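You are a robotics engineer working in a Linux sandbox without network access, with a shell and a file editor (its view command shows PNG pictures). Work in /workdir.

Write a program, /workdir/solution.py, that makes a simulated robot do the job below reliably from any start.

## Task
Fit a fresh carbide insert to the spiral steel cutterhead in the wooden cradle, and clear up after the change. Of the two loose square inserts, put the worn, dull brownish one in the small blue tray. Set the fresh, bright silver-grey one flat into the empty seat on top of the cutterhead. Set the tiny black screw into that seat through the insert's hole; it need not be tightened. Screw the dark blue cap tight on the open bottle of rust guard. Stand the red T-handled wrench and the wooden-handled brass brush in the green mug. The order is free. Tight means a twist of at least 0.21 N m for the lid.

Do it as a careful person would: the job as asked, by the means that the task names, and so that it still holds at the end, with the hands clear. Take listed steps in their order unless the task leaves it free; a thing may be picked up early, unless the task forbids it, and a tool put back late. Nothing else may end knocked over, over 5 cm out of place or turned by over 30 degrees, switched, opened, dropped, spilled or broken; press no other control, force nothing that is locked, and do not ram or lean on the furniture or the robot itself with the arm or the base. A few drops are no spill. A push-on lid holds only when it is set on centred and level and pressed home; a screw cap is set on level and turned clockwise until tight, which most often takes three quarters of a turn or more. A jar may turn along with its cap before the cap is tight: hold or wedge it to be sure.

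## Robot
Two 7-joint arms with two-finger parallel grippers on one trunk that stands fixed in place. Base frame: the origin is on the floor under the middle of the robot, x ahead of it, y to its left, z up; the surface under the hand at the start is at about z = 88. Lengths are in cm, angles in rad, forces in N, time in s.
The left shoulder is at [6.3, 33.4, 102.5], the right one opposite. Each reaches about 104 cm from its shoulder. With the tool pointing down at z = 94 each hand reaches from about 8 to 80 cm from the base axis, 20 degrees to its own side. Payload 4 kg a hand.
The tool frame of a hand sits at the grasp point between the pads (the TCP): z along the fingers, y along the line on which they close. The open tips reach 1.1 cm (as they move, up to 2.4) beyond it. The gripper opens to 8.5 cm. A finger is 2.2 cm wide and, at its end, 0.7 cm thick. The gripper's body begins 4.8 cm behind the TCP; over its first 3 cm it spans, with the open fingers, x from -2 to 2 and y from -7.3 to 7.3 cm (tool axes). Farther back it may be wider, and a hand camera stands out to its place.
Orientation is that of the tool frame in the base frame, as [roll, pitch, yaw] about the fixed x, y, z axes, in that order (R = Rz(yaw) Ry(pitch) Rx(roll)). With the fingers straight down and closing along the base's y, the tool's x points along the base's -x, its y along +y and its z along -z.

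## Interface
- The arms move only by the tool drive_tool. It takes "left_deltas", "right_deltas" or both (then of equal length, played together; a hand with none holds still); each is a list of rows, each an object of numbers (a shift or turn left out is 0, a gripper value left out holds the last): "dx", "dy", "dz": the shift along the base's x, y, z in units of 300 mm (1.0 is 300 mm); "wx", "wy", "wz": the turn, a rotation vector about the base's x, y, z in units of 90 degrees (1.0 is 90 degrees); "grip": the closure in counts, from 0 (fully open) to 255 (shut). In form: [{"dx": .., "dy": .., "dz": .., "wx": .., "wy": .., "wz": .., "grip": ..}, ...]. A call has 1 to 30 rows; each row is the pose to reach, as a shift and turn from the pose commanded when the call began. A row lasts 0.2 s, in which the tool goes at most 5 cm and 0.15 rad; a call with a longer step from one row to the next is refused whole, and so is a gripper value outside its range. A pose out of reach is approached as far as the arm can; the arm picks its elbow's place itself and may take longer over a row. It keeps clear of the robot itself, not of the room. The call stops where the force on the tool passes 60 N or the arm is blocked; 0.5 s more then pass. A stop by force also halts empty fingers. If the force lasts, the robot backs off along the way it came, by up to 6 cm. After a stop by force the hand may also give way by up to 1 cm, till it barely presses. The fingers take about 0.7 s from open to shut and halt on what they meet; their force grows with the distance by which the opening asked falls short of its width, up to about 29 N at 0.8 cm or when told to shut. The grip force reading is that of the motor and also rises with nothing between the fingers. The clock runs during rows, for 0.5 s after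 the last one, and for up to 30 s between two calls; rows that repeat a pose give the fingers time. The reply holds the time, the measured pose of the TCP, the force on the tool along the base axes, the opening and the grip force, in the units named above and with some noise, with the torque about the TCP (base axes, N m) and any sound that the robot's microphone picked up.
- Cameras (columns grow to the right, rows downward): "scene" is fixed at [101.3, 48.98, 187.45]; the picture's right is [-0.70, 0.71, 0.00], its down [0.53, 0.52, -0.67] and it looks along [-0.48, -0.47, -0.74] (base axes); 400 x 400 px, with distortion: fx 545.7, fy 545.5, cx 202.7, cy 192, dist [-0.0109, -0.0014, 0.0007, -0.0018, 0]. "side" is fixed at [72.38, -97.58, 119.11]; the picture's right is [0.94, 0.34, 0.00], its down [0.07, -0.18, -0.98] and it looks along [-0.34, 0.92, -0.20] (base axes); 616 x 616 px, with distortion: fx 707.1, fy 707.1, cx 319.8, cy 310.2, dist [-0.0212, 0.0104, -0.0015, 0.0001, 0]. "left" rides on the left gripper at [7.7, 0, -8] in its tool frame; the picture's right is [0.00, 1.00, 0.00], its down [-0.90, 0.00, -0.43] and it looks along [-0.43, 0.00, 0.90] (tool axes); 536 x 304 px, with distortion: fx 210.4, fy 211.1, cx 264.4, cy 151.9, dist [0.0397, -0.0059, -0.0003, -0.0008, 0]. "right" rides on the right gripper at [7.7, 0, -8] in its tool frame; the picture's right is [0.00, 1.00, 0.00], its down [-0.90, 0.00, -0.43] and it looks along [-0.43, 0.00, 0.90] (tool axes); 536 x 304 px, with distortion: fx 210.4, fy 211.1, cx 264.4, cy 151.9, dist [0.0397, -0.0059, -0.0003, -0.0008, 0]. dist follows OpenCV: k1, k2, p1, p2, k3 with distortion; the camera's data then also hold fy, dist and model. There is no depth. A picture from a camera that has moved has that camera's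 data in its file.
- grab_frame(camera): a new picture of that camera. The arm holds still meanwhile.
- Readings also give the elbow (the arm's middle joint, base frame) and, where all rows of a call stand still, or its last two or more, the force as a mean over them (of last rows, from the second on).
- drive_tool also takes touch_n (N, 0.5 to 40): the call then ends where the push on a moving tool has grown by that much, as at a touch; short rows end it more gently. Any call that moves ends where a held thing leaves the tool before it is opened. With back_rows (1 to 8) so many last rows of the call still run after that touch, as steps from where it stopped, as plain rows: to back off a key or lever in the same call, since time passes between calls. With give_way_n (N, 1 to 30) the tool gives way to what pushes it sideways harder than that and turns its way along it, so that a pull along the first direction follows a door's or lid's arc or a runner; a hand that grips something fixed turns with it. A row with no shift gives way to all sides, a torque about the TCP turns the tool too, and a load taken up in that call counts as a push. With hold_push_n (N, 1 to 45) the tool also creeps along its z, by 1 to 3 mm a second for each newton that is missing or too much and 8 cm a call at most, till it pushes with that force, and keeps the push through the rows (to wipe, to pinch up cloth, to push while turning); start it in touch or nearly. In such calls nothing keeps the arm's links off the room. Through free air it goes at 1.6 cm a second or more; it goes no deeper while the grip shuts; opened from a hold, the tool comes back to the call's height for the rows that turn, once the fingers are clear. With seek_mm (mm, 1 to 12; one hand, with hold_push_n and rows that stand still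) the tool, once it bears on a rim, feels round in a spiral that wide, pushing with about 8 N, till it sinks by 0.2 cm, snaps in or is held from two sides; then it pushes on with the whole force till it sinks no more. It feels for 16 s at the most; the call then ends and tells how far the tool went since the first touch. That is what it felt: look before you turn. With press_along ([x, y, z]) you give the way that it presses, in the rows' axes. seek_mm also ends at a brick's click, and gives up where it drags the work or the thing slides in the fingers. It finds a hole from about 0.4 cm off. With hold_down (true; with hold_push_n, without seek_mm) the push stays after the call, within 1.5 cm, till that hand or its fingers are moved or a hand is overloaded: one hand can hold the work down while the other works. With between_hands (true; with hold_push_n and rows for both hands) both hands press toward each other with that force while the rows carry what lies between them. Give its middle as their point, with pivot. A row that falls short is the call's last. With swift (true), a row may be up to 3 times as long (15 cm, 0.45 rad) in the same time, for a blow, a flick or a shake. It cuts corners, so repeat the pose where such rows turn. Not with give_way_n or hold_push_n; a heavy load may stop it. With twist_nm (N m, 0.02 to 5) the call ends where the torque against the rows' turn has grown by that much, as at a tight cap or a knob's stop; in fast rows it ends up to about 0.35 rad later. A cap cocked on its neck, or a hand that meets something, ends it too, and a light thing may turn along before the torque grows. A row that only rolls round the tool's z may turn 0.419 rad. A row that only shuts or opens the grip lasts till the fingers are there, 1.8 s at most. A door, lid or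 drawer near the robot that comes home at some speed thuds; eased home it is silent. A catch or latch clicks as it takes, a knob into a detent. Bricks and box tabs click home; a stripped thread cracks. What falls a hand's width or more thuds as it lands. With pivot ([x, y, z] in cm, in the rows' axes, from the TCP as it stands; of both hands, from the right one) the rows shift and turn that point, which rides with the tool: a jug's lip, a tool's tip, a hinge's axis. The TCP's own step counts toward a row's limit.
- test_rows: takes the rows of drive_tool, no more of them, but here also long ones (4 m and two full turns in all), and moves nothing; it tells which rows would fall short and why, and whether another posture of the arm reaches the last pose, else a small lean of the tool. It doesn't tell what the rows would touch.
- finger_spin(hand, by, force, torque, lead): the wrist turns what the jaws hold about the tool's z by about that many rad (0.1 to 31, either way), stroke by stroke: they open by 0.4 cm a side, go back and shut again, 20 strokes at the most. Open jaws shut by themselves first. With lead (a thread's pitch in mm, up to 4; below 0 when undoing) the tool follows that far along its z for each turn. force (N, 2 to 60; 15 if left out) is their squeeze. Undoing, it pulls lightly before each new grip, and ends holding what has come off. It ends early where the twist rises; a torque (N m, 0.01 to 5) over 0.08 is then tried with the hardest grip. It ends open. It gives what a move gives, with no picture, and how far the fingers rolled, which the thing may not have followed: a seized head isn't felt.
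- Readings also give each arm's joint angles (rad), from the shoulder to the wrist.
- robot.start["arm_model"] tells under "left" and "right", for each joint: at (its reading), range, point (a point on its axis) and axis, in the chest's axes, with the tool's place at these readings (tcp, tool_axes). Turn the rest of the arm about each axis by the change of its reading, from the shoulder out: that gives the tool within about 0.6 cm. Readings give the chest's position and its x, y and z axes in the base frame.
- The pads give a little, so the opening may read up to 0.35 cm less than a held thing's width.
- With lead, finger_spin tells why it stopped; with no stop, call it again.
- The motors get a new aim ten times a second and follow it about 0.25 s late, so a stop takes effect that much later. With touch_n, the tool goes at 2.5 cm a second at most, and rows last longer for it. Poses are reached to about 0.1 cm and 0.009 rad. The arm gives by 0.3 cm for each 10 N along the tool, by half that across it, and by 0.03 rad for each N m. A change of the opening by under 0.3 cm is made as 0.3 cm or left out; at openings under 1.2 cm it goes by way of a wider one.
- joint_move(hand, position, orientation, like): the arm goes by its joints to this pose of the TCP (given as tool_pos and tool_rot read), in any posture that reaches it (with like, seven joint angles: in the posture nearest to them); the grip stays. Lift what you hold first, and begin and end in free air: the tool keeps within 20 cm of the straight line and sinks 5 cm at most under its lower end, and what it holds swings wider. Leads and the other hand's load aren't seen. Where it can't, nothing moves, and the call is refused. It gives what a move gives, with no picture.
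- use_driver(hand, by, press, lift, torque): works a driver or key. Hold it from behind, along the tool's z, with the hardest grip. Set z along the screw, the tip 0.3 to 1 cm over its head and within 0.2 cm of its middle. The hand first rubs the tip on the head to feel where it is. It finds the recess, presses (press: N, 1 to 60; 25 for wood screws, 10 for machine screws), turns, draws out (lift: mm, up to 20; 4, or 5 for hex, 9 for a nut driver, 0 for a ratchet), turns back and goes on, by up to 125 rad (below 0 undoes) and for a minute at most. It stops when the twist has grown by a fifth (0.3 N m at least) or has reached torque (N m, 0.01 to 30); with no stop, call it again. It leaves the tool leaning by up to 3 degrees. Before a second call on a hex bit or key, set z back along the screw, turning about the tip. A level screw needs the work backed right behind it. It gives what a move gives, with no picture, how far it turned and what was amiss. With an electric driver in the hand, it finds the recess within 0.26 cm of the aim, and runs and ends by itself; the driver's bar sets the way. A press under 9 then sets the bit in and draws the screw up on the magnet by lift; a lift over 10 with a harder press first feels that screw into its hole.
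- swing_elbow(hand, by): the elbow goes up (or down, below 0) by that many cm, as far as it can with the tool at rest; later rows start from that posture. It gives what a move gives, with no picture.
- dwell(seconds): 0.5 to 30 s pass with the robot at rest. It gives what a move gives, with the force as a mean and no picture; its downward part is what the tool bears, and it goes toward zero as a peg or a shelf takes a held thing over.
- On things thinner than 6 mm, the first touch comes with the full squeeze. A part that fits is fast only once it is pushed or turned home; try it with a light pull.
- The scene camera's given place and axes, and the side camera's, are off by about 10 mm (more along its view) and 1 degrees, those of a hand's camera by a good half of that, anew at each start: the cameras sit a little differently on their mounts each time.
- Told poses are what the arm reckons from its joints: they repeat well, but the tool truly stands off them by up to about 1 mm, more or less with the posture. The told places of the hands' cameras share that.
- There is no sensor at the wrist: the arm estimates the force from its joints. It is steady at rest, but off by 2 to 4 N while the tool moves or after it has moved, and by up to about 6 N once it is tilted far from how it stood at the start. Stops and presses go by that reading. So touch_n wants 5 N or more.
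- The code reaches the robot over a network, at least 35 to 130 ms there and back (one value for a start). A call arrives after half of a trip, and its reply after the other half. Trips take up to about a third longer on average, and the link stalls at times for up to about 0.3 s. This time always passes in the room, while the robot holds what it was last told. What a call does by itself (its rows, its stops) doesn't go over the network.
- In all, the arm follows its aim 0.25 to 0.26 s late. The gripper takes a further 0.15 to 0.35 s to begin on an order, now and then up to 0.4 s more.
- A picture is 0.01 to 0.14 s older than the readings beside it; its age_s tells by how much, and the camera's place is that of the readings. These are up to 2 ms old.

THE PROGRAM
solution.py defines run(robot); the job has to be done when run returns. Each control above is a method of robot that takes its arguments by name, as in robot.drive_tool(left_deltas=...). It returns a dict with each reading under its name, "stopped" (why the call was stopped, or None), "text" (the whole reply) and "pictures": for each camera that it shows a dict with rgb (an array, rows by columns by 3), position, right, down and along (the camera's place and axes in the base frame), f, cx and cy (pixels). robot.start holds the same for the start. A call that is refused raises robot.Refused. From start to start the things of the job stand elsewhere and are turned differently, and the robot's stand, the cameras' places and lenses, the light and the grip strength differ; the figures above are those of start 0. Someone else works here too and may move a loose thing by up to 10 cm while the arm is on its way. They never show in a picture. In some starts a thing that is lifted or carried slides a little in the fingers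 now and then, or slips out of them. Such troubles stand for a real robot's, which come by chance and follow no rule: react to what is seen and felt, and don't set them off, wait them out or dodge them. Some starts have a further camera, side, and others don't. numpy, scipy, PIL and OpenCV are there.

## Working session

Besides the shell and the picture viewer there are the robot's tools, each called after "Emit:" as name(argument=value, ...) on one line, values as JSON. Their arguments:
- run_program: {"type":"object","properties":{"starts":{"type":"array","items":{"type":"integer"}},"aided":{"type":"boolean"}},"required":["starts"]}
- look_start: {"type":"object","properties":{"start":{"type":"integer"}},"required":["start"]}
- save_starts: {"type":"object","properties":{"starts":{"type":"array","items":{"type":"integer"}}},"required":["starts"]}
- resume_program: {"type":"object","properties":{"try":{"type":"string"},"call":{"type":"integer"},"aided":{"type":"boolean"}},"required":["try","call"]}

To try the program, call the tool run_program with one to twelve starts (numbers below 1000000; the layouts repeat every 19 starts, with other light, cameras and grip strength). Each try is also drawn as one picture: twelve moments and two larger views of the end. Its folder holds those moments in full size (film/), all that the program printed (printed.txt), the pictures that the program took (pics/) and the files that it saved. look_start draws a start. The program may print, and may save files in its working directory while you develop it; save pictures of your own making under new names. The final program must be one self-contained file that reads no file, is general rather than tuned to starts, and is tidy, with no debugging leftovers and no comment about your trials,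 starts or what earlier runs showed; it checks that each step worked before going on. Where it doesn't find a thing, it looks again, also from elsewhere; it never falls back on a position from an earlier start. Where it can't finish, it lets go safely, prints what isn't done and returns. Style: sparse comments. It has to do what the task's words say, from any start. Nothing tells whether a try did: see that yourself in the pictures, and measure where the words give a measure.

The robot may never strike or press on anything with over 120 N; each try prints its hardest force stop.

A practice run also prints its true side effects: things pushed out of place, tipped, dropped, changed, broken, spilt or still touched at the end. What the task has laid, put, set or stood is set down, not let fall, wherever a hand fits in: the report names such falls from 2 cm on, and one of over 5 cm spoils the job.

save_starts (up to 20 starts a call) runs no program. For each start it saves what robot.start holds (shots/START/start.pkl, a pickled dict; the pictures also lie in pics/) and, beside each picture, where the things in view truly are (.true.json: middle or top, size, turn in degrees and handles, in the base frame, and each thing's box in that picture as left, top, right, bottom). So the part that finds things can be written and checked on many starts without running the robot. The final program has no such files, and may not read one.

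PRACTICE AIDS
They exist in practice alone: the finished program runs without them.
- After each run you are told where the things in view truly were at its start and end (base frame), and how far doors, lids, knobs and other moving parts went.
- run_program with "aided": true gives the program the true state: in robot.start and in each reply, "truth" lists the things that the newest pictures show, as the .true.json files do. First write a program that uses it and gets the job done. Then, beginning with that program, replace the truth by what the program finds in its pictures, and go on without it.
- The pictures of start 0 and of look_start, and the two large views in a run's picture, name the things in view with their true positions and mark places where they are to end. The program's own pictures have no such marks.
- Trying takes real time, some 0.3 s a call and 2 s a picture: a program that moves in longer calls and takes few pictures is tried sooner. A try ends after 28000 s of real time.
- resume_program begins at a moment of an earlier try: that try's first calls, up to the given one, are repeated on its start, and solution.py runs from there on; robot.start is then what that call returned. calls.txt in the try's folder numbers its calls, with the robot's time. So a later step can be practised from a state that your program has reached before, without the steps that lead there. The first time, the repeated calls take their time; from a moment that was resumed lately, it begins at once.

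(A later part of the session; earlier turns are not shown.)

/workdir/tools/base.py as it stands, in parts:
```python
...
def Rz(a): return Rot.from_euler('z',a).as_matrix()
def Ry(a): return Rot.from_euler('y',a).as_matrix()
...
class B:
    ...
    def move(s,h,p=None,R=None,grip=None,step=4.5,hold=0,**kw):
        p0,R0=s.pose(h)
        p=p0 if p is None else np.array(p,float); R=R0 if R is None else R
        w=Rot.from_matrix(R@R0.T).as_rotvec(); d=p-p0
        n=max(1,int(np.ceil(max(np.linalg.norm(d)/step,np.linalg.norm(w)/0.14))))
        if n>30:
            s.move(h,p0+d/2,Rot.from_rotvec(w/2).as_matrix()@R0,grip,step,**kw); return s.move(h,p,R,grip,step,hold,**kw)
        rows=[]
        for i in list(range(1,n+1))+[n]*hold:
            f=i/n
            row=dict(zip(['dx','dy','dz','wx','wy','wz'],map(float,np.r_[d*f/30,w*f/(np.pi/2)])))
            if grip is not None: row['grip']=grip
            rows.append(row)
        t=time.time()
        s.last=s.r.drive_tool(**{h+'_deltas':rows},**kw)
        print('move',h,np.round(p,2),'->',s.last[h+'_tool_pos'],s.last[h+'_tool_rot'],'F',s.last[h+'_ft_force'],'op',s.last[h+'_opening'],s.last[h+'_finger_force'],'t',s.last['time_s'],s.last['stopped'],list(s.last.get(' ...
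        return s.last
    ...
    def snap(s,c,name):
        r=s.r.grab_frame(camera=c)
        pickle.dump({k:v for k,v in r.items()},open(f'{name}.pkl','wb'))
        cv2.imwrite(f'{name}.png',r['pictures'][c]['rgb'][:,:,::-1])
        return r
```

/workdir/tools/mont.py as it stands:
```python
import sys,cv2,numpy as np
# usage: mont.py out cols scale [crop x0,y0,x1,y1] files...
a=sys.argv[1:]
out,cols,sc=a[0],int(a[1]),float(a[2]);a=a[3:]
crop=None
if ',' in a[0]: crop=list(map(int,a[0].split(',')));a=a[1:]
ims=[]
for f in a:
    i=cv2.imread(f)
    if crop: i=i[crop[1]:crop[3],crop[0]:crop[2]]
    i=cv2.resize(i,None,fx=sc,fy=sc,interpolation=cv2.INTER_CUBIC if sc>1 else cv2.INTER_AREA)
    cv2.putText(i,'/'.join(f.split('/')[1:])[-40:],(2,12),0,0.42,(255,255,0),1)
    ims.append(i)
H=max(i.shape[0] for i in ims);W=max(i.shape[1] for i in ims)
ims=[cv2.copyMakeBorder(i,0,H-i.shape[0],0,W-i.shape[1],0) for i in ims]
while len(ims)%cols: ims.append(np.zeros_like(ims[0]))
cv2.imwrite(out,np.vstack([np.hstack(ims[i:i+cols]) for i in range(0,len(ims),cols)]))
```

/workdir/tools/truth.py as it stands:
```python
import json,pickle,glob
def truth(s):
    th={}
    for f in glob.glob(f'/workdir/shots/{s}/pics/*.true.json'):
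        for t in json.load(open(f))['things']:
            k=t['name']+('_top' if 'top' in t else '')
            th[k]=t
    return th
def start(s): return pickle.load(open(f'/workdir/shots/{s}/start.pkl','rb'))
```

View /workdir/view/a.png

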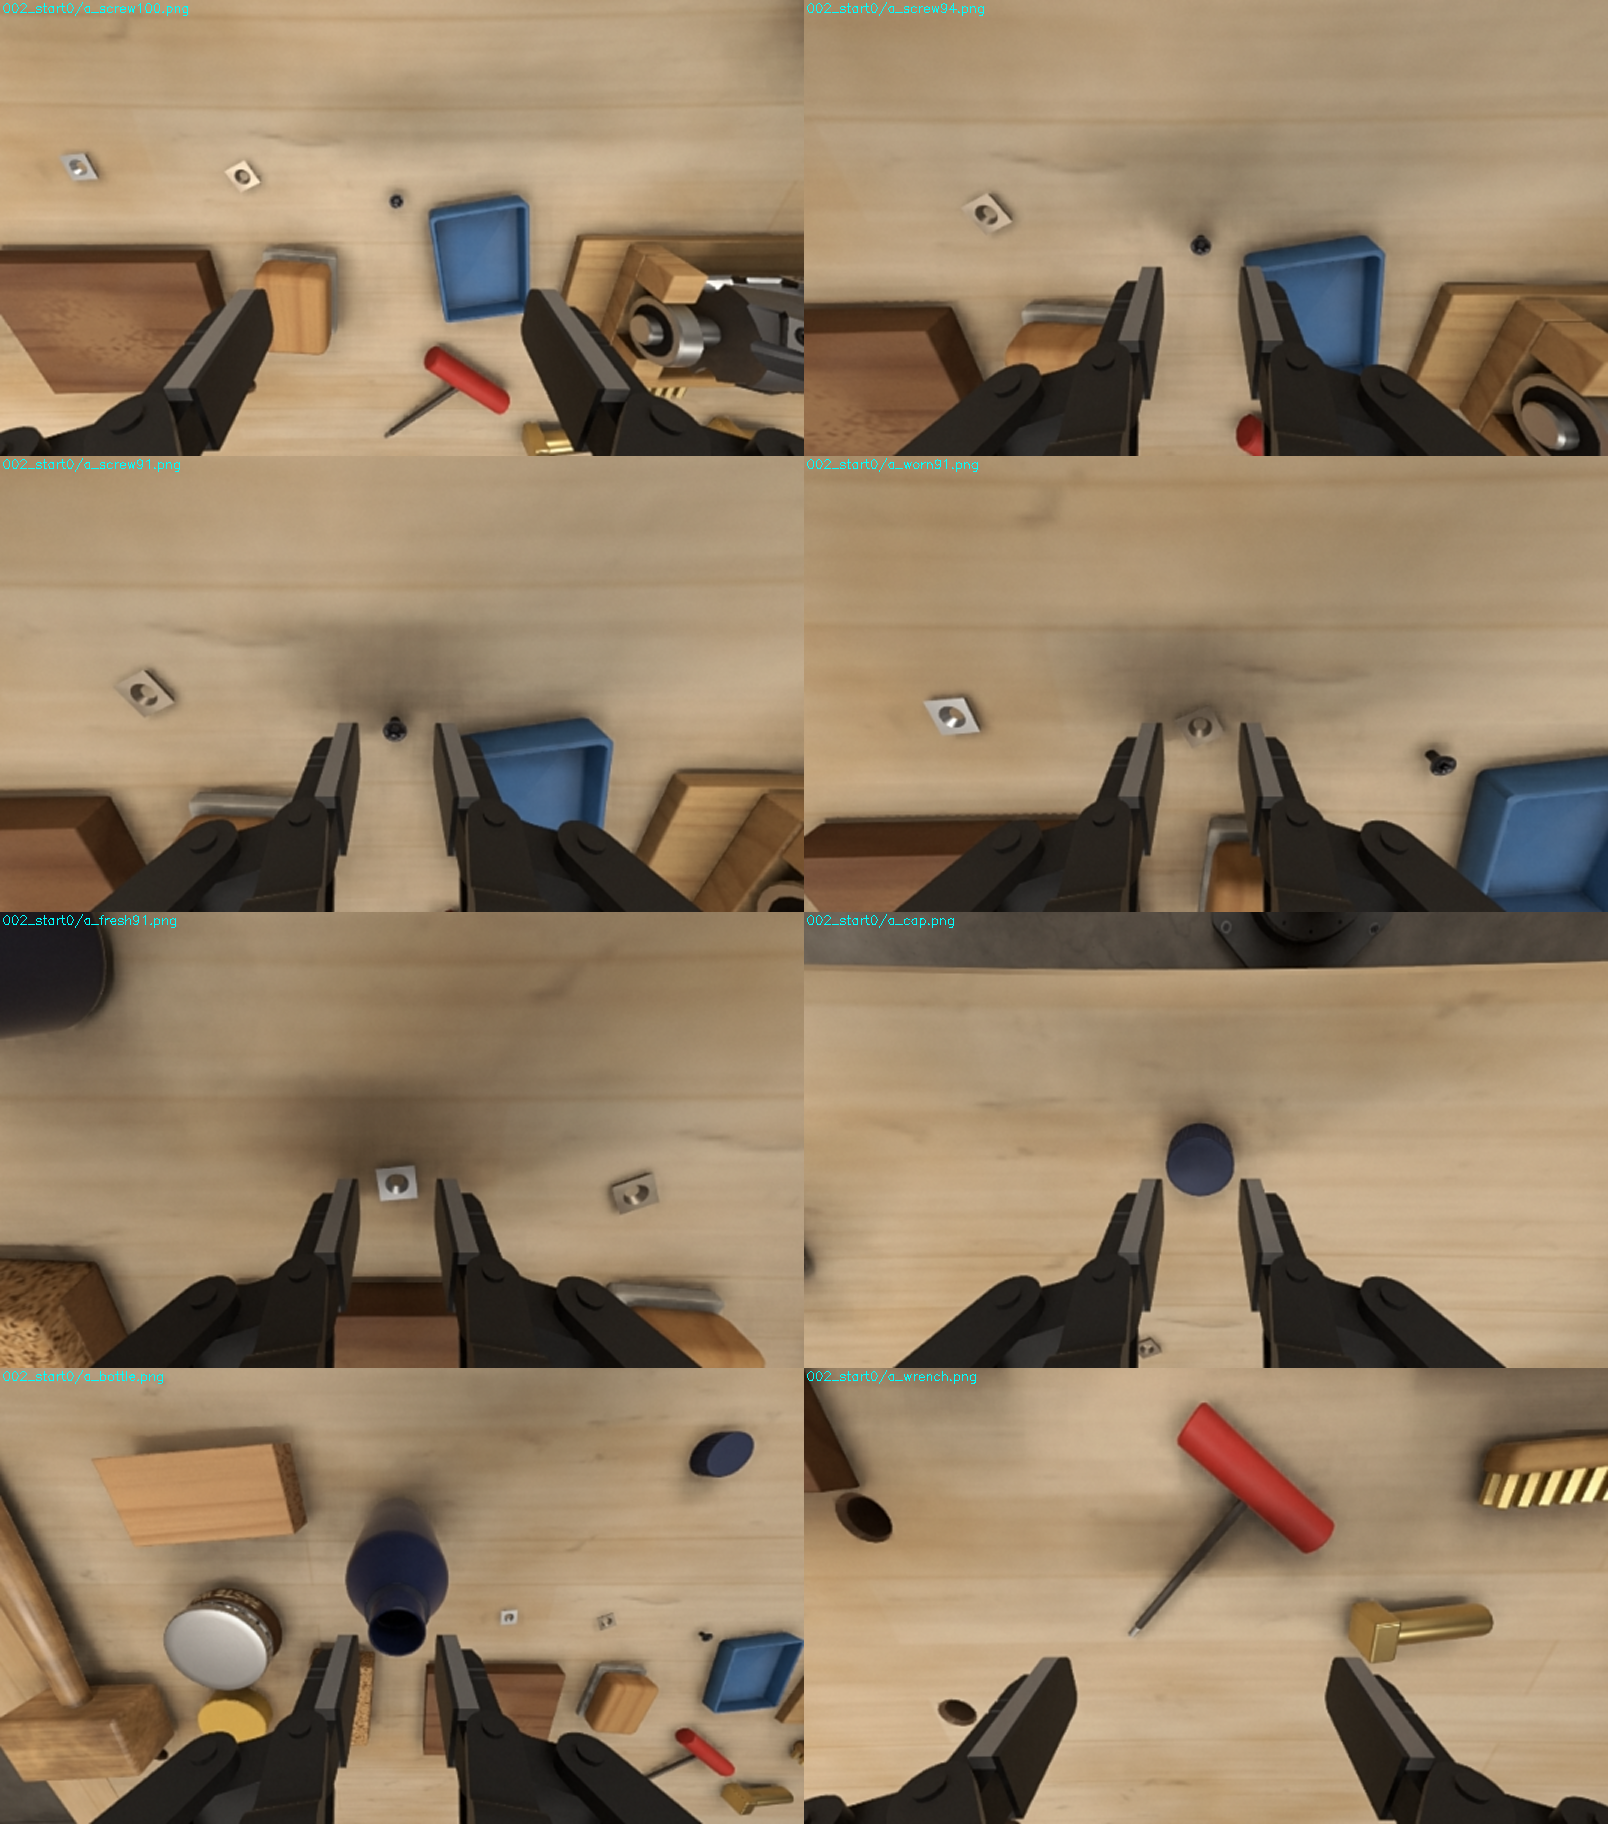

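View /workdir/view/b.png

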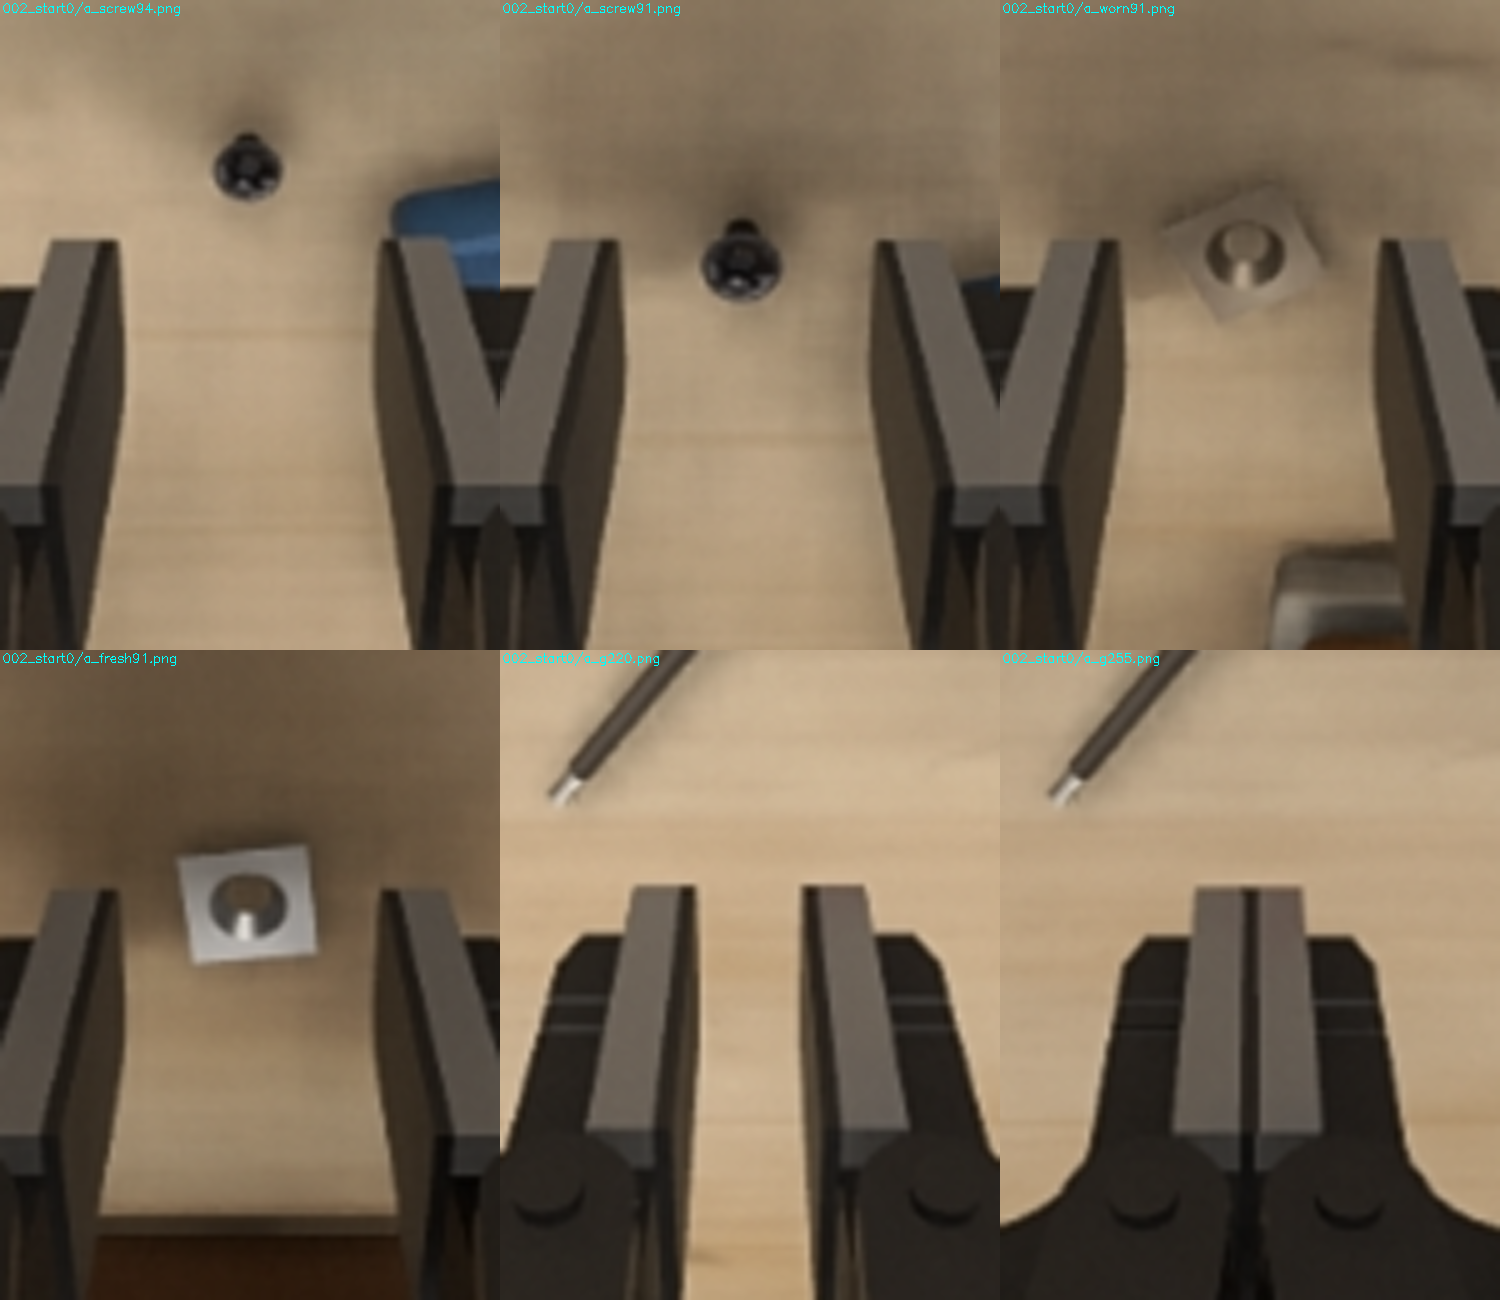

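```bash
cd /workdir/tools; cat > kin.py <<'E'
import numpy as np
from scipy.spatial.transform import Rotation as Rot
def rot(a,t):
    x,y,z=a; c,s=np.cos(t),np.sin(t); C=1-c
    return np.array([[c+x*x*C,x*y*C-z*s,x*z*C+y*s],[y*x*C+z*s,c+y*y*C,y*z*C-x*s],[z*x*C-y*s,z*y*C+x*s,c+z*z*C]])
class Kin:
    def __init__(s,st,h):
        m=st['arm_model'][h]; C=np.array(st['chest axes'],float).T; c=np.array(st['chest position'])
        s.at=np.array(m['at']); s.rng=np.array(m['range'])
        s.pt=np.array(m['point'])@C.T+c; s.ax=np.array(m['axis'])@C.T; s.ax/=np.linalg.norm(s.ax,axis=1)[:,None]
        s.tcp=C@np.array(m['tcp'])+c; s.R=C@np.array(m['tool_axes']).T
    def fk(s,q):
        R=np.eye(3);t=np.zeros(3);P=[];A=[]
        for i in range(7):
            P.append(R@s.pt[i]+t);A.append(R@s.ax[i])
            r=rot(s.ax[i],q[i]-s.at[i]); t=t+R@(s.pt[i]-r@s.pt[i]); R=R@r
        return R@s.tcp+t,R@s.R,np.array(P),np.array(A)
E
python3 -c "
from truth import *
from kin import *
np.set_printoptions(precision=3,suppress=True,linewidth=200)
for s in range(19):
    d=start(s);print(s,d['left_joint angles'],d['right_joint angles'])
d=start(0)
for h in ['left','right']:
    k=Kin(d,h);p,R,P,A=k.fk(np.zeros(7));print(h,p,R,P,A,sep='\n')
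"
```

```text
0 [0.579, 0.487, -0.14, 0.876, 0.065, 1.782, 2.449] [1.833, -0.401, 1.168, 1.576, 0.372, 1.721, 2.503]
1 [-0.065, 0.25, -0.632, 1.274, 0.147, 1.663, 2.602] [0.564, 0.073, 0.007, 1.278, -0.002, 1.794, 2.583]
2 [0.48, 0.058, -0.079, 1.358, 0.005, 1.728, 2.585] [0.511, 0.106, -0.103, 1.401, 0.01, 1.634, 2.529]
3 [0.714, 0.255, 0.003, 1.082, 0.0, 1.805, 2.433] [2.061, -0.225, 1.538, 1.344, 0.23, 1.798, 2.67]
4 [0.349, 0.11, -0.284, 1.401, 0.031, 1.635, 2.51] [0.476, 0.122, -0.161, 1.384, 0.021, 1.635, 2.508]
5 [0.438, 0.483, -0.831, 0.78, 0.389, 1.986, 2.096] [1.651, -0.271, 1.141, 1.319, 0.265, 1.923, 2.709]
6 [0.618, 0.175, -0.042, 1.234, 0.007, 1.733, 2.484] [0.449, 0.047, -0.103, 1.4, 0.005, 1.695, 2.59]
7 [0.183, 0.108, -0.461, 1.41, 0.049, 1.635, 2.505] [-0.527, 0.295, -1.182, 1.349, 0.272, 1.674, 2.531]
8 [0.515, 0.457, -0.211, 0.929, 0.094, 1.763, 2.454] [-0.812, 0.325, -1.513, 1.286, 0.337, 1.824, 2.529]
9 [0.464, 0.45, -0.284, 0.948, 0.126, 1.758, 2.443] [1.468, -0.178, 0.829, 1.398, 0.136, 1.862, 2.534]
10 [-0.581, 0.279, -1.21, 1.367, 0.264, 1.67, 2.552] [-0.017, 0.246, -0.574, 1.269, 0.134, 1.663, 2.611]
11 [0.417, 0.171, -0.286, 1.333, 0.049, 1.646, 2.447] [-0.59, 0.295, -1.244, 1.365, 0.281, 1.676, 2.531]
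12 [0.478, 0.422, -0.215, 0.983, 0.089, 1.744, 2.482] [-1.709, -0.412, -1.173, 1.539, -0.384, 1.754, -2.648]
13 [0.644, 0.185, -0.012, 1.168, 0.002, 1.789, 2.485] [0.517, 0.009, 0.007, 1.365, 0.0, 1.768, 2.634]
14 [0.105, 0.391, -1.005, 1.196, 0.333, 1.717, 2.121] [1.497, -0.23, 0.798, 1.351, 0.176, 1.948, 2.494]
15 [0.545, 0.215, -0.187, 1.274, 0.04, 1.656, 2.417] [-0.874, 0.518, -1.806, 1.457, 0.515, 1.784, 2.295]
16 [0.66, 0.19, -0.017, 1.299, 0.003, 1.653, 2.466] [1.283, -0.129, 0.719, 1.339, 0.089, 1.895, 2.602]
17 [0.534, 0.091, -0.052, 1.312, 0.005, 1.738, 2.557] [-0.848, 0.367, -1.569, 1.429, 0.37, 1.702, 2.471]
18 [0.449, 0.103, -0.145, 1.197, 0.014, 1.845, 2.552] [0.18, 0.105, -0.461, 1.414, 0.045, 1.632, 2.506]
left
[  6.008  32.86  206.937]
[[-1. -0.  0.]
 [ 0. -1. -0.]
 [ 0. -0.  1.]]
[[  6.007  32.989  89.64 ]
 [  6.002  33.524 102.48 ]
 [  6.003  34.164 123.522]
 [  6.01   33.529 144.556]
 [  6.009  32.888 165.403]
 [  6.007  32.869 175.986]
 [  6.008  32.855 192.737]]
[[ 0.  0. -1.]
 [ 0.  1.  0.]
 [ 0.  0.  1.]
 [ 0.  1. -0.]
 [ 0. -0.  1.]
 [ 0.  1.  0.]
 [ 0. -0.  1.]]
right
[  5.978 -32.887 206.941]
[[-1. -0. -0.]
 [ 0. -1. -0.]
 [-0. -0.  1.]]
[[  5.993 -33.011  89.64 ]
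 [  5.994 -33.55  102.48 ]
 [  5.989 -34.188 123.523]
 [  5.987 -33.55  144.555]
 [  5.987 -32.904 165.396]
 [  5.982 -32.893 175.991]
 [  5.982 -32.881 192.741]]
[[ 0.  0.  1.]
 [ 0.  1.  0.]
 [ 0.  0. -1.]
 [ 0.  1. -0.]
 [ 0. -0. -1.]
 [ 0.  1.  0.]
 [ 0.  0. -1.]]
```

```bash
cd /workdir; sed -i "s/'t',s.last\['time_s'\],s.last\['stopped'\],list(s.last.get('pictures',{})))/'t',s.last['time_s'],s.last['stopped'],s.last[h+'_joint angles'],[l for l in s.last['text'].split('\\\\n') if not l.startswith(('left_','right_','chest','time_s'))])/" tools/base.py; cat tools/base.py > solution.py; cat >> solution.py <<'E'
def yaw(d): return Rz(np.radians(d))@np.diag([1.,-1,-1])
def run(robot):
    b=B(robot)
    r=robot.joint_move(hand='right',position=[40,-35,118],orientation=[np.pi,0,0],like=[0,0.2,0,1.2,0,1.7,0]); b.last=r; print(r['text'])
    r=robot.joint_move(hand='left',position=[45,15,118],orientation=[np.pi,0,0],like=[0.4,0.2,0,1.2,0,1.7,0]); b.last=r; print(r['text'])
    h='left'
    b.snap(h,'top_l'); b.snap('right','top_r')
    b.move(h,[52.9,7,108],yaw(0))
    b.snap(h,'seat108')
    b.move(h,[52.9,7,99],yaw(0))
    b.snap(h,'seat99')
    b.move(h,[48,7,99],yaw(0))
    b.snap(h,'seat99b')
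    b.move(h,[52.9,7,98.5],yaw(-18))
    b.snap(h,'seat98c')
    b.move(h,[52.9,7,98.5],yaw(-108))
    b.snap(h,'seat98d')
    b.move(h,[52.9,7,98.5],yaw(-18))
    b.move(h,[52.9,7,98.5],yaw(72))
    b.snap(h,'seat98e')
    b.move(h,[52.9,7,108],yaw(0))
    b.move(h,[56,7,101],yaw(0))
    b.snap(h,'brush')
    b.move(h,[56,7,108],yaw(0))
    b.move(h,[34,4,108],yaw(0))
    b.snap(h,'mug')
    b.move(h,[34,4,118],yaw(0))
    b.move(h,[35,45,118],yaw(0))
    h='right'
    b.move(h,[44,-20,112],yaw(0))
    b.move(h,[52.9,7,106],yaw(20))
    b.move(h,[52.9,12,100],yaw(20))
    b.move(h,[52.9,17,100],yaw(20))
    b.move(h,[52.9,22,100],yaw(20))
    b.move(h,[52.9,7,110],yaw(20))
    b.move(h,[70,-15,105],yaw(0))
    b.move(h,[75,-15,95],yaw(0))
    b.move(h,[80,-15,95],yaw(0))
    b.move(h,[80,-15,95],Ry(-0.5)@yaw(0))
    b.move(h,[70,-15,105],Ry(-0.5)@yaw(0))
    b.move(h,[40,-15,112],yaw(0))
    b.move(h,[25,-15,100],yaw(0))
    b.move(h,[25,-30,92],yaw(0))
    b.move(h,[22,-30,92],yaw(0))
    b.move(h,[22,-30,112],yaw(0))
    t=robot.test_rows(right_deltas=[{'dx':1.0},{'dx':2.0},{'dx':3.0}]); print(t)
E
```

```text
(no output)
```

Emit:
run_program(starts=[0])

```text
start 0: the program ran to its end; ended at 73 s after 42 calls; force stops 0; side effects: none; picture: runs/003_start0/film.png
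truly, at the start (base frame, cm): worn carbide insert middle [44.7, -28.6, 88.1], turned 27.0 degrees; insert tray middle [50.5, -13.4, 88.8], turned -170.0 degrees; carbide insert middle [44.2, -38.1, 88.1], turned 96.0 degrees; top insert seat top [52.9, 7.0, 95.2], turned -108.0 degrees; insert screw middle [46.1, -19.1, 88.4], turned 156.0 degrees; rust guard bottle middle [35.7, -49.0, 96.1], turned 50.0 degrees; star wrench middle [65.6, -16.4, 88.9], turned -129.0 degrees; mug top [33.8, 3.9, 88.7], turned 60.0 degrees; brass brush middle [61.1, 6.9, 88.9], turned -87.0 degrees; helical cutterhead middle [52.9, 8.0, 92.3], turned -90.0 degrees; mug middle [34.7, 5.5, 92.7], turned 60.0 degrees; lid middle [30.0, -25.0, 88.8], turned -90.0 degrees; cutterhead cradle middle [52.9, 7.0, 90.3], turned -90.0 degrees; polishing block middle [53.4, -26.0, 89.6], turned -5.0 degrees; walnut panel middle [55.9, -39.0, 88.9], turned -90.0 degrees; bench dog middle [68.4, 11.9, 89.1], turned -10.0 degrees
truly, at the end (base frame, cm): worn carbide insert middle [44.7, -28.6, 88.1], turned 27.0 degrees; insert tray middle [50.5, -13.4, 88.8], turned -170.0 degrees; carbide insert middle [44.2, -38.1, 88.1], turned 96.0 degrees; top insert seat top [52.9, 7.0, 95.2], turned -108.0 degrees; insert screw middle [46.1, -19.1, 88.4], turned 156.0 degrees; rust guard bottle middle [35.7, -49.0, 96.1], turned 50.0 degrees; star wrench middle [65.6, -16.4, 88.9], turned -129.0 degrees; mug top [33.8, 3.9, 88.7], turned 60.0 degrees; brass brush middle [61.1, 6.9, 88.9], turned -87.0 degrees; lid middle [30.0, -25.0, 88.8], turned -90.0 degrees; waterstone middle [52.4, 36.0, 89.8], turned -90.0 degrees; polishing block middle [53.4, -26.0, 89.6], turned -5.0 degrees; bench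 chisel middle [60.9, 35.4, 89.1], turned 180.0 degrees; low-angle block plane middle [58.4, 63.5, 90.6], turned -86.0 degrees; beech blank middle [32.4, -63.0, 90.0], turned -85.0 degrees; pine board middle [41.5, 74.0, 89.4], turned -90.0 degrees
e tool's z of: [2.793, -3.316]"]
move right [ 80. -15.  95.] -> [71.35, -14.25, 100.59] [-3.141, -0.014, 0.011] F [-0.3, 0.3, 0.8] op 8.53 0.1 t 62.1 None [0.298, 1.143, 1.011, 0.026, -0.997, 1.97, -0.262] ['right hand out of reach, approached as far as the arm can: row 1 (row 1: joint 4 at its end (1 is at the shoulder); short by 3.2 cm and 0.0 rad)', "right joints allow a turn about the tool's z of: [2.793, -3.316]"]
move right [ 80. -15.  95.] -> [79.96, -14.97, 94.96] [-3.141, -0.496, 0.002] F [0.6, -1.5, -0.6] op 8.53 0.0 t 64.0 None [0.709, 1.033, 1.148, 1.011, -0.997, 1.058, 0.201] ["right joints allow a turn about the tool's z of: [3.316, -3.665]"]
move right [ 70. -15. 105.] -> [70.01, -15.07, 105.0] [-3.138, -0.508, 0.0] F [-0.2, -0.1, -0.7] op 8.53 0.1 t 65.4 None [0.956, 0.782, 1.293, 1.279, -0.866, 1.096, 0.243] ["right joints allow a turn about the tool's z of: [3.316, -3.84]"]
move right [ 40. -15. 112.] -> [40.0, -14.98, 112.07] [-3.14, -0.005, 0.002] F [0.8, 0.5, -0.9] op 8.53 0.0 t 67.4 None [1.496, 0.447, 1.583, 1.466, -0.452, 1.667, 0.042] ["right joints allow a turn about the tool's z of: [3.491, -3.316]"]
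move right [ 25. -15. 100.] -> [24.99, -14.93, 99.9] [3.134, 0.005, 0.002] F [0.0, -0.2, -0.8] op 8.53 0.1 t 69.0 None [2.183, 0.531, 2.032, 2.091, -0.478, 1.34, 0.031] ["right joints allow a turn about the tool's z of: [0.349, -3.665]"]
move right [ 25. -30.  92.] -> [24.97, -30.0, 92.09] [-3.133, 0.009, -0.007] F [-0.1, 0.2, -0.5] op 8.53 0.0 t 70.4 None [2.019, 0.265, 2.201, 2.429, -0.281, 0.901, 0.372] ["right joints allow a turn about the tool's z of: [2.967, -2.967]"]
move right [ 22. -30.  92.] -> [21.95, -30.01, 91.96] [3.131, -0.009, 0.004] F [1.8, -0.3, -0.5] op 8.53 0.0 t 71.2 None [2.108, 0.391, 2.374, 2.501, -0.325, 0.944, 0.499] ["right joints allow a turn about the tool's z of: [2.094, -2.967]"]
move right [ 22. -30. 112.] -> [22.09, -30.07, 111.96] [-3.141, 0.004, 0.004] F [0.3, 1.1, -2.5] op 8.53 0.1 t 72.8 None [2.244, 0.508, 2.721, 1.913, -0.201, 1.698, 0.503] ["right joints allow a turn about the tool's z of: [2.269, -2.967]"]
{'stopped': None, 'text': 'right hand would fall short: row 2, 3 (row 2: joint 1, 6 at its end (1 is at the shoulder); short by 15.1 cm and 0.0 rad; no clear posture reaches the last pose from here)', 'right hand would fall short': 'row 2, 3 (row 2: joint 1, 6 at its end (1 is at the shoulder); short by 15.1 cm and 0.0 rad; no clear posture reaches the last pose from here)', 'pictures': {}}
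```

```bash
cd /workdir; R=runs/003_start0; cut -c1-420 $R/printed.txt | head -75;  python3 tools/mont.py view/a.png 2 1.5 $R/top_l.png $R/top_r.png $R/seat108.png $R/seat99.png $R/seat99b.png $R/seat98c.png $R/brush.png $R/mug.png; python3 tools/mont.py view/b.png 2 5 185,100,345,240 $R/seat99.png $R/seat98c.png $R/seat98d.png $R/seat98e.png
```

```text
time_s: 7.8
left_tool_pos: [45.91, 2.56, 115.38]
left_tool_rot: [-3.14, -0.002, -3.14]
left_ft_force: [0.5, -0.6, -1.0]
left_ft_torque: [0.15, 0.02, -0.09]
left_opening: 8.53
left_finger_force: 0.0
left_joint angles: [0.581, 0.487, -0.14, 0.876, 0.065, 1.782, 2.449]
left_elbow: [22.69, 22.71, 139.7]
right_tool_pos: [40.0, -35.01, 118.04]
right_tool_rot: [3.138, 0.0, 0.002]
right_ft_force: [-0.1, -0.1, -2.0]
right_ft_torque: [0.04, 0.26, 0.09]
right_opening: 8.53
right_finger_force: 0.0
right_joint angles: [-0.014, 0.068, 0.049, 1.358, 0.002, 1.716, 0.065]
right_elbow: [8.9, -33.59, 144.5]
chest position: [0.0, -0.01, 102.48]
chest axes: [[1.0, 0.0, 0.0], [0.0, 1.0, 0.0], [0.0, 0.0, 1.0]]
time_s: 16.6
left_tool_pos: [45.02, 15.06, 118.04]
left_tool_rot: [-3.138, -0.002, 0.0]
left_ft_force: [0.5, -1.5, -0.7]
left_ft_torque: [0.16, -0.13, -0.04]
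left_opening: 8.53
left_finger_force: 0.0
left_joint angles: [0.665, 0.295, 0.363, 1.087, -0.101, 1.775, -0.337]
left_elbow: [16.12, 25.79, 142.69]
right_tool_pos: [39.99, -35.0, 118.04]
right_tool_rot: [3.136, 0.0, 0.002]
right_ft_force: [0.1, -0.7, -1.5]
right_ft_torque: [0.09, 0.02, 0.18]
right_opening: 8.53
right_finger_force: 0.0
right_joint angles: [-0.014, 0.068, 0.049, 1.358, 0.002, 1.716, 0.065]
right_elbow: [8.9, -33.59, 144.5]
chest position: [0.0, -0.01, 102.48]
chest axes: [[1.0, 0.0, 0.0], [0.0, 1.0, 0.0], [0.0, 0.0, 1.0]]
move left [ 52.9   7.  108. ] -> [52.91, 6.94, 107.9] [3.136, 0.004, 0.0] F [0.4, -0.7, -0.5] op 8.53 0.0 t 18.3 None [0.661, 0.562, 0.326, 1.002, -0.176, 1.604, -0.389] ["left joints allow a turn about the tool's z of: [3.84, -2.967]"]
move left [52.9  7.  99. ] -> [52.87, 7.01, 99.17] [-3.14, 0.0, 0.002] F [0.3, -0.7, 1.7] op 8.53 0.3 t 19.4 None [0.675, 0.586, 0.309, 1.241, -0.173, 1.339, -0.377] ["left joints allow a turn about the tool's z of: [4.189, -3.142]"]
move left [48.  7. 99.] -> [47.99, 6.99, 98.93] [-3.142, -0.005, 0.002] F [0.3, -0.5, -0.3] op 8.53 0.0 t 20.5 None [0.745, 0.485, 0.304, 1.419, -0.145, 1.255, -0.431] ["left joints allow a turn about the tool's z of: [4.363, -3.316]"]
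move left [52.9  7.  98.5] -> [52.88, 7.01, 98.42] [3.141, 0.005, -0.319] F [0.0, -0.6, 0.1] op 8.53 0.1 t 21.8 None [0.627, 0.59, 0.223, 1.25, -0.129, 1.321, -0.089] ["left joints allow a turn about the tool's z of: [3.84, -3.491]"]
move left [52.9  7.  98.5] -> [52.88, 7.01, 98.48] [-3.138, 0.0, -1.89] F [-1.5, -0.6, -0.4] op 8.53 0.0 t 24.9 None [0.426, 0.59, -0.141, 1.248, 0.082, 1.306, 1.325] ["left joints allow a turn about the tool's z of: [2.269, -5.061]"]
move left [52.9  7.  98.5] -> [52.96, 7.0, 98.51] [3.14, -0.005, -0.307] F [0.0, 0.5, 0.4] op 8.53 0.0 t 28.1 None [0.639, 0.585, 0.246, 1.258, -0.141, 1.311, -0.089] ["left joints allow a turn about the tool's z of: [3.84, -3.491]"]
move left [52.9  7.  98.5] -> [52.92, 6.99, 98.59] [3.138, 0.0, 1.256] F [0.1, -1.2, 0.3] op 8.53 0.0 t 31.1 None [0.826, 0.621, 0.592, 1.262, -0.339, 1.351, -1.508] ["left joints allow a turn about the tool's z of: [5.411, -1.92]"]
move left [ 52.9   7.  108. ] -> [52.83, 7.0, 107.96] [-3.14, -0.002, 0.002] F [0.6, -0.2, -0.1] op 8.53 0.0 t 33.6 None [0.667, 0.559, 0.325, 1.005, -0.166, 1.6, -0.394] ["left joints allow a turn about the tool's z of: [3.84, -2.967]"]
move left [ 56.   7. 101.] -> [56.06, 6.97, 101.09] [-3.14, 0.011, -0.006] F [0.2, -0.6, 1.4] op 8.53 0.3 t 34.6 None [0.621, 0.656, 0.305, 1.052, -0.188, 1.468, -0.351] ["left joints allow a turn about the tool's z of: [3.84, -2.967]"]
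move left [ 56.   7. 108.] -> [55.94, 7.0, 107.93] [-3.14, -0.005, 0.004] F [0.2, -1.2, 0.5] op 8.53 0.2 t 35.7 None [0.611, 0.634, 0.309, 0.871, -0.178, 1.655, -0.379] ["left joints allow a turn about the tool's z of: [3.665, -2.967]"]
move left [ 34.   4. 108.] -> [34.13, 4.0, 107.97] [-3.14, -0.004, 0.005] F [0.0, -1.4, 0.4] op 8.53 0.0 t 38.1 None [1.007, 0.222, 0.267, 1.503, -0.054, 1.426, -0.744] ["left joints allow a turn about the tool's z of: [4.014, -2.443]"]
move left [ 34.   4. 118.] -> [34.01, 4.04, 117.99] [3.138, 0.003, -0.005] F [-0.3, -0.2, 0.0] op 8.53 0.0 t 39.5 None [0.983, 0.222, 0.26, 1.182, -0.063, 1.745, -0.735] ["left joints allow a turn about the tool's z of: [3.84, -2.443]"]
move left [ 35.  45. 118.] -> [34.93, 44.87, 117.98] [-3.14, 0.001, -0.002] F [0.1, -0.2, -0.3] op 8.53 0.0 t 42.9 None [0.504, -0.028, 0.878, 1.45, 0.024, 1.71, 0.379] ["left joints allow a turn about the tool's z of: [2.618, -3.316]"]
move right [ 44. -20. 112.] -> [44.06, -20.06, 112.0] [-3.135, 0.0, -0.002] F [-0.4, 0.1, -2.1] op 8.53 0.0 t 45.0 None [0.236, 0.211, -0.106, 1.382, 0.016, 1.546, -0.342] ["right joints allow a turn about the tool's z of: [2.793, -3.491]"]
move right [ 52.9   7.  106. ] -> [52.83, 7.01, 105.97] [3.137, 0.0, 0.349] F [2.0, -0.1, -0.8] op 8.53 0.1 t 47.0 None [0.658, 0.829, -0.185, 0.564, 0.143, 1.759, -0.408] ["right joints allow a turn about the tool's z of: [2.793, -3.665]"]
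move right [ 52.9  12.  100. ] -> [52.95, 11.97, 100.04] [-3.136, 0.002, 0.349] F [0.5, 0.2, -1.2] op 8.53 0.0 t 48.3 None [0.716, 0.939, -0.18, 0.529, 0.14, 1.679, -0.457] ["right joints allow a turn about the tool's z of: [2.793, -3.665]"]
move right [ 52.9  17.  100. ] -> [52.81, 16.22, 99.98] [-3.14, -0.005, 0.351] F [0.8, -0.2, -1.5] op 8.53 0.0 t 49.6 None [0.806, 1.159, -0.131, 0.04, 0.129, 1.939, -0.461] ['right hand out of reach, approached as far as the arm can: row 2 (row 2: joint 4 at its end (1 is at the shoulder); short by 0.8 cm and 0.0 rad)', "right joints allow a turn about the tool's z of: [2.618, -3.491]"]
move right [ 52.9  22.  100. ] -> [52.75, 16.45, 99.89] [-3.138, -0.007, 0.351] F [0.4, -1.2, -0.2] op 8.53 0.0 t 51.3 None [0.81, 1.168, -0.131, 0.021, 0.129, 1.946, -0.463] ['right hand out of reach, approached as far as the arm can: row 1 (row 1: joint 4 at its end (1 is at the shoulder); short by 2.7 cm and 0.0 rad)', "right joints allow a turn about the tool's z of: [2.443, -3.491]"]
move right [ 52.9   7.  110. ] -> [52.9, 7.01, 110.06] [-3.14, 0.0, 0.351] F [0.5, -0.6, -2.9] op 8.53 0.0 t 52.7 None [0.684, 0.888, -0.133, 0.297, 0.11, 1.958, -0.375] ["right joints allow a turn about the tool's z of: [2.618, -3.491]"]
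move right [ 70. -15. 105.] -> [68.55, -13.49, 105.2] [3.14, -0.007, 0.019] F [1.5, 0.7, -1.5] op 8.53 0.1 t 58.0 None [0.321, 1.073, 0.934, 0.03, -0.918, 2.044, -0.272] ['right hand out of reach, approached as far as the arm can: row 7 (row 7: joint 4, 6 at its end (1 is at the shoulder); short by 2.1 cm and 0.017 rad)', "right joints allow a turn about the tool's z of: [2.793, -3.316]"]
move right [ 75. -15.  95.] -> [71.1, -14.17, 100.83] [3.14, -0.012, 0.01] F [0.1, 0.4, -1.1] op 8.53 0.0 t 60.8 None [0.304, 1.138, 1.011, 0.033, -0.993, 1.974, -0.26] ['right hand out of reach, approached as far as the arm can: row 2 (row 2: joint 4 at its end (1 is at the shoulder); short by 3.1 cm and 0.017 rad)', "right joints allow a turn about the tool's z of: [2.793, -3.316]"]
move right [ 80. -15.  95.] -> [71.35, -14.25, 100.59] [-3.141, -0.014, 0.011] F [-0.3, 0.3, 0.8] op 8.53 0.1 t 62.1 None [0.298, 1.143, 1.011, 0.026, -0.997, 1.97, -0.262] ['right hand out of reach, approached as far as the arm can: row 1 (row 1: joint 4 at its end (1 is at the shoulder); short by 3.2 cm and 0.0 rad)', "right joints allow a turn about the tool's z of: [2.793, -3.316]"]
move right [ 80. -15.  95.] -> [79.96, -14.97, 94.96] [-3.141, -0.496, 0.002] F [0.6, -1.5, -0.6] op 8.53 0.0 t 64.0 None [0.709, 1.033, 1.148, 1.011, -0.997, 1.058, 0.201] ["right joints allow a turn about the tool's z of: [3.316, -3.665]"]
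move right [ 70. -15. 105.] -> [70.01, -15.07, 105.0] [-3.138, -0.508, 0.0] F [-0.2, -0.1, -0.7] op 8.53 0.1 t 65.4 None [0.956, 0.782, 1.293, 1.279, -0.866, 1.096, 0.243] ["right joints allow a turn about the tool's z of: [3.316, -3.84]"]
move right [ 40. -15. 112.] -> [40.0, -14.98, 112.07] [-3.14, -0.005, 0.002] F [0.8, 0.5, -0.9] op 8.53 0.0 t 67.4 None [1.496, 0.447, 1.583, 1.466, -0.452, 1.667, 0.042] ["right joints allow a turn about the tool's z of: [3.491, -3.316]"]
move right [ 25. -15. 100.] -> [24.99, -14.93, 99.9] [3.134, 0.005, 0.002] F [0.0, -0.2, -0.8] op 8.53 0.1 t 69.0 None [2.183, 0.531, 2.032, 2.091, -0.478, 1.34, 0.031] ["right joints allow a turn about the tool's z of: [0.349, -3.665]"]
move right [ 25. -30.  92.] -> [24.97, -30.0, 92.09] [-3.133, 0.009, -0.007] F [-0.1, 0.2, -0.5] op 8.53 0.0 t 70.4 None [2.019, 0.265, 2.201, 2.429, -0.281, 0.901, 0.372] ["right joints allow a turn about the tool's z of: [2.967, -2.967]"]
move right [ 22. -30.  92.] -> [21.95, -30.01, 91.96] [3.131, -0.009, 0.004] F [1.8, -0.3, -0.5] op 8.53 0.0 t 71.2 None [2.108, 0.391, 2.374, 2.501, -0.325, 0.944, 0.499] ["right joints allow a turn about the tool's z of: [2.094, -2.967]"]
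move right [ 22. -30. 112.] -> [22.09, -30.07, 111.96] [-3.141, 0.004, 0.004] F [0.3, 1.1, -2.5] op 8.53 0.1 t 72.8 None [2.244, 0.508, 2.721, 1.913, -0.201, 1.698, 0.503] ["right joints allow a turn about the tool's z of: [2.269, -2.967]"]
{'stopped': None, 'text': 'right hand would fall short: row 2, 3 (row 2: joint 1, 6 at its end (1 is at the shoulder); short by 15.1 cm and 0.0 rad; no clear posture reaches the last pose from here)', 'right hand would fall short': 'row 2, 3 (row 2: joint 1, 6 at its end (1 is at the shoulder); short by 15.1 cm and 0.0 rad; no clear posture reaches the last pose from here)', 'pictures': {}}
```

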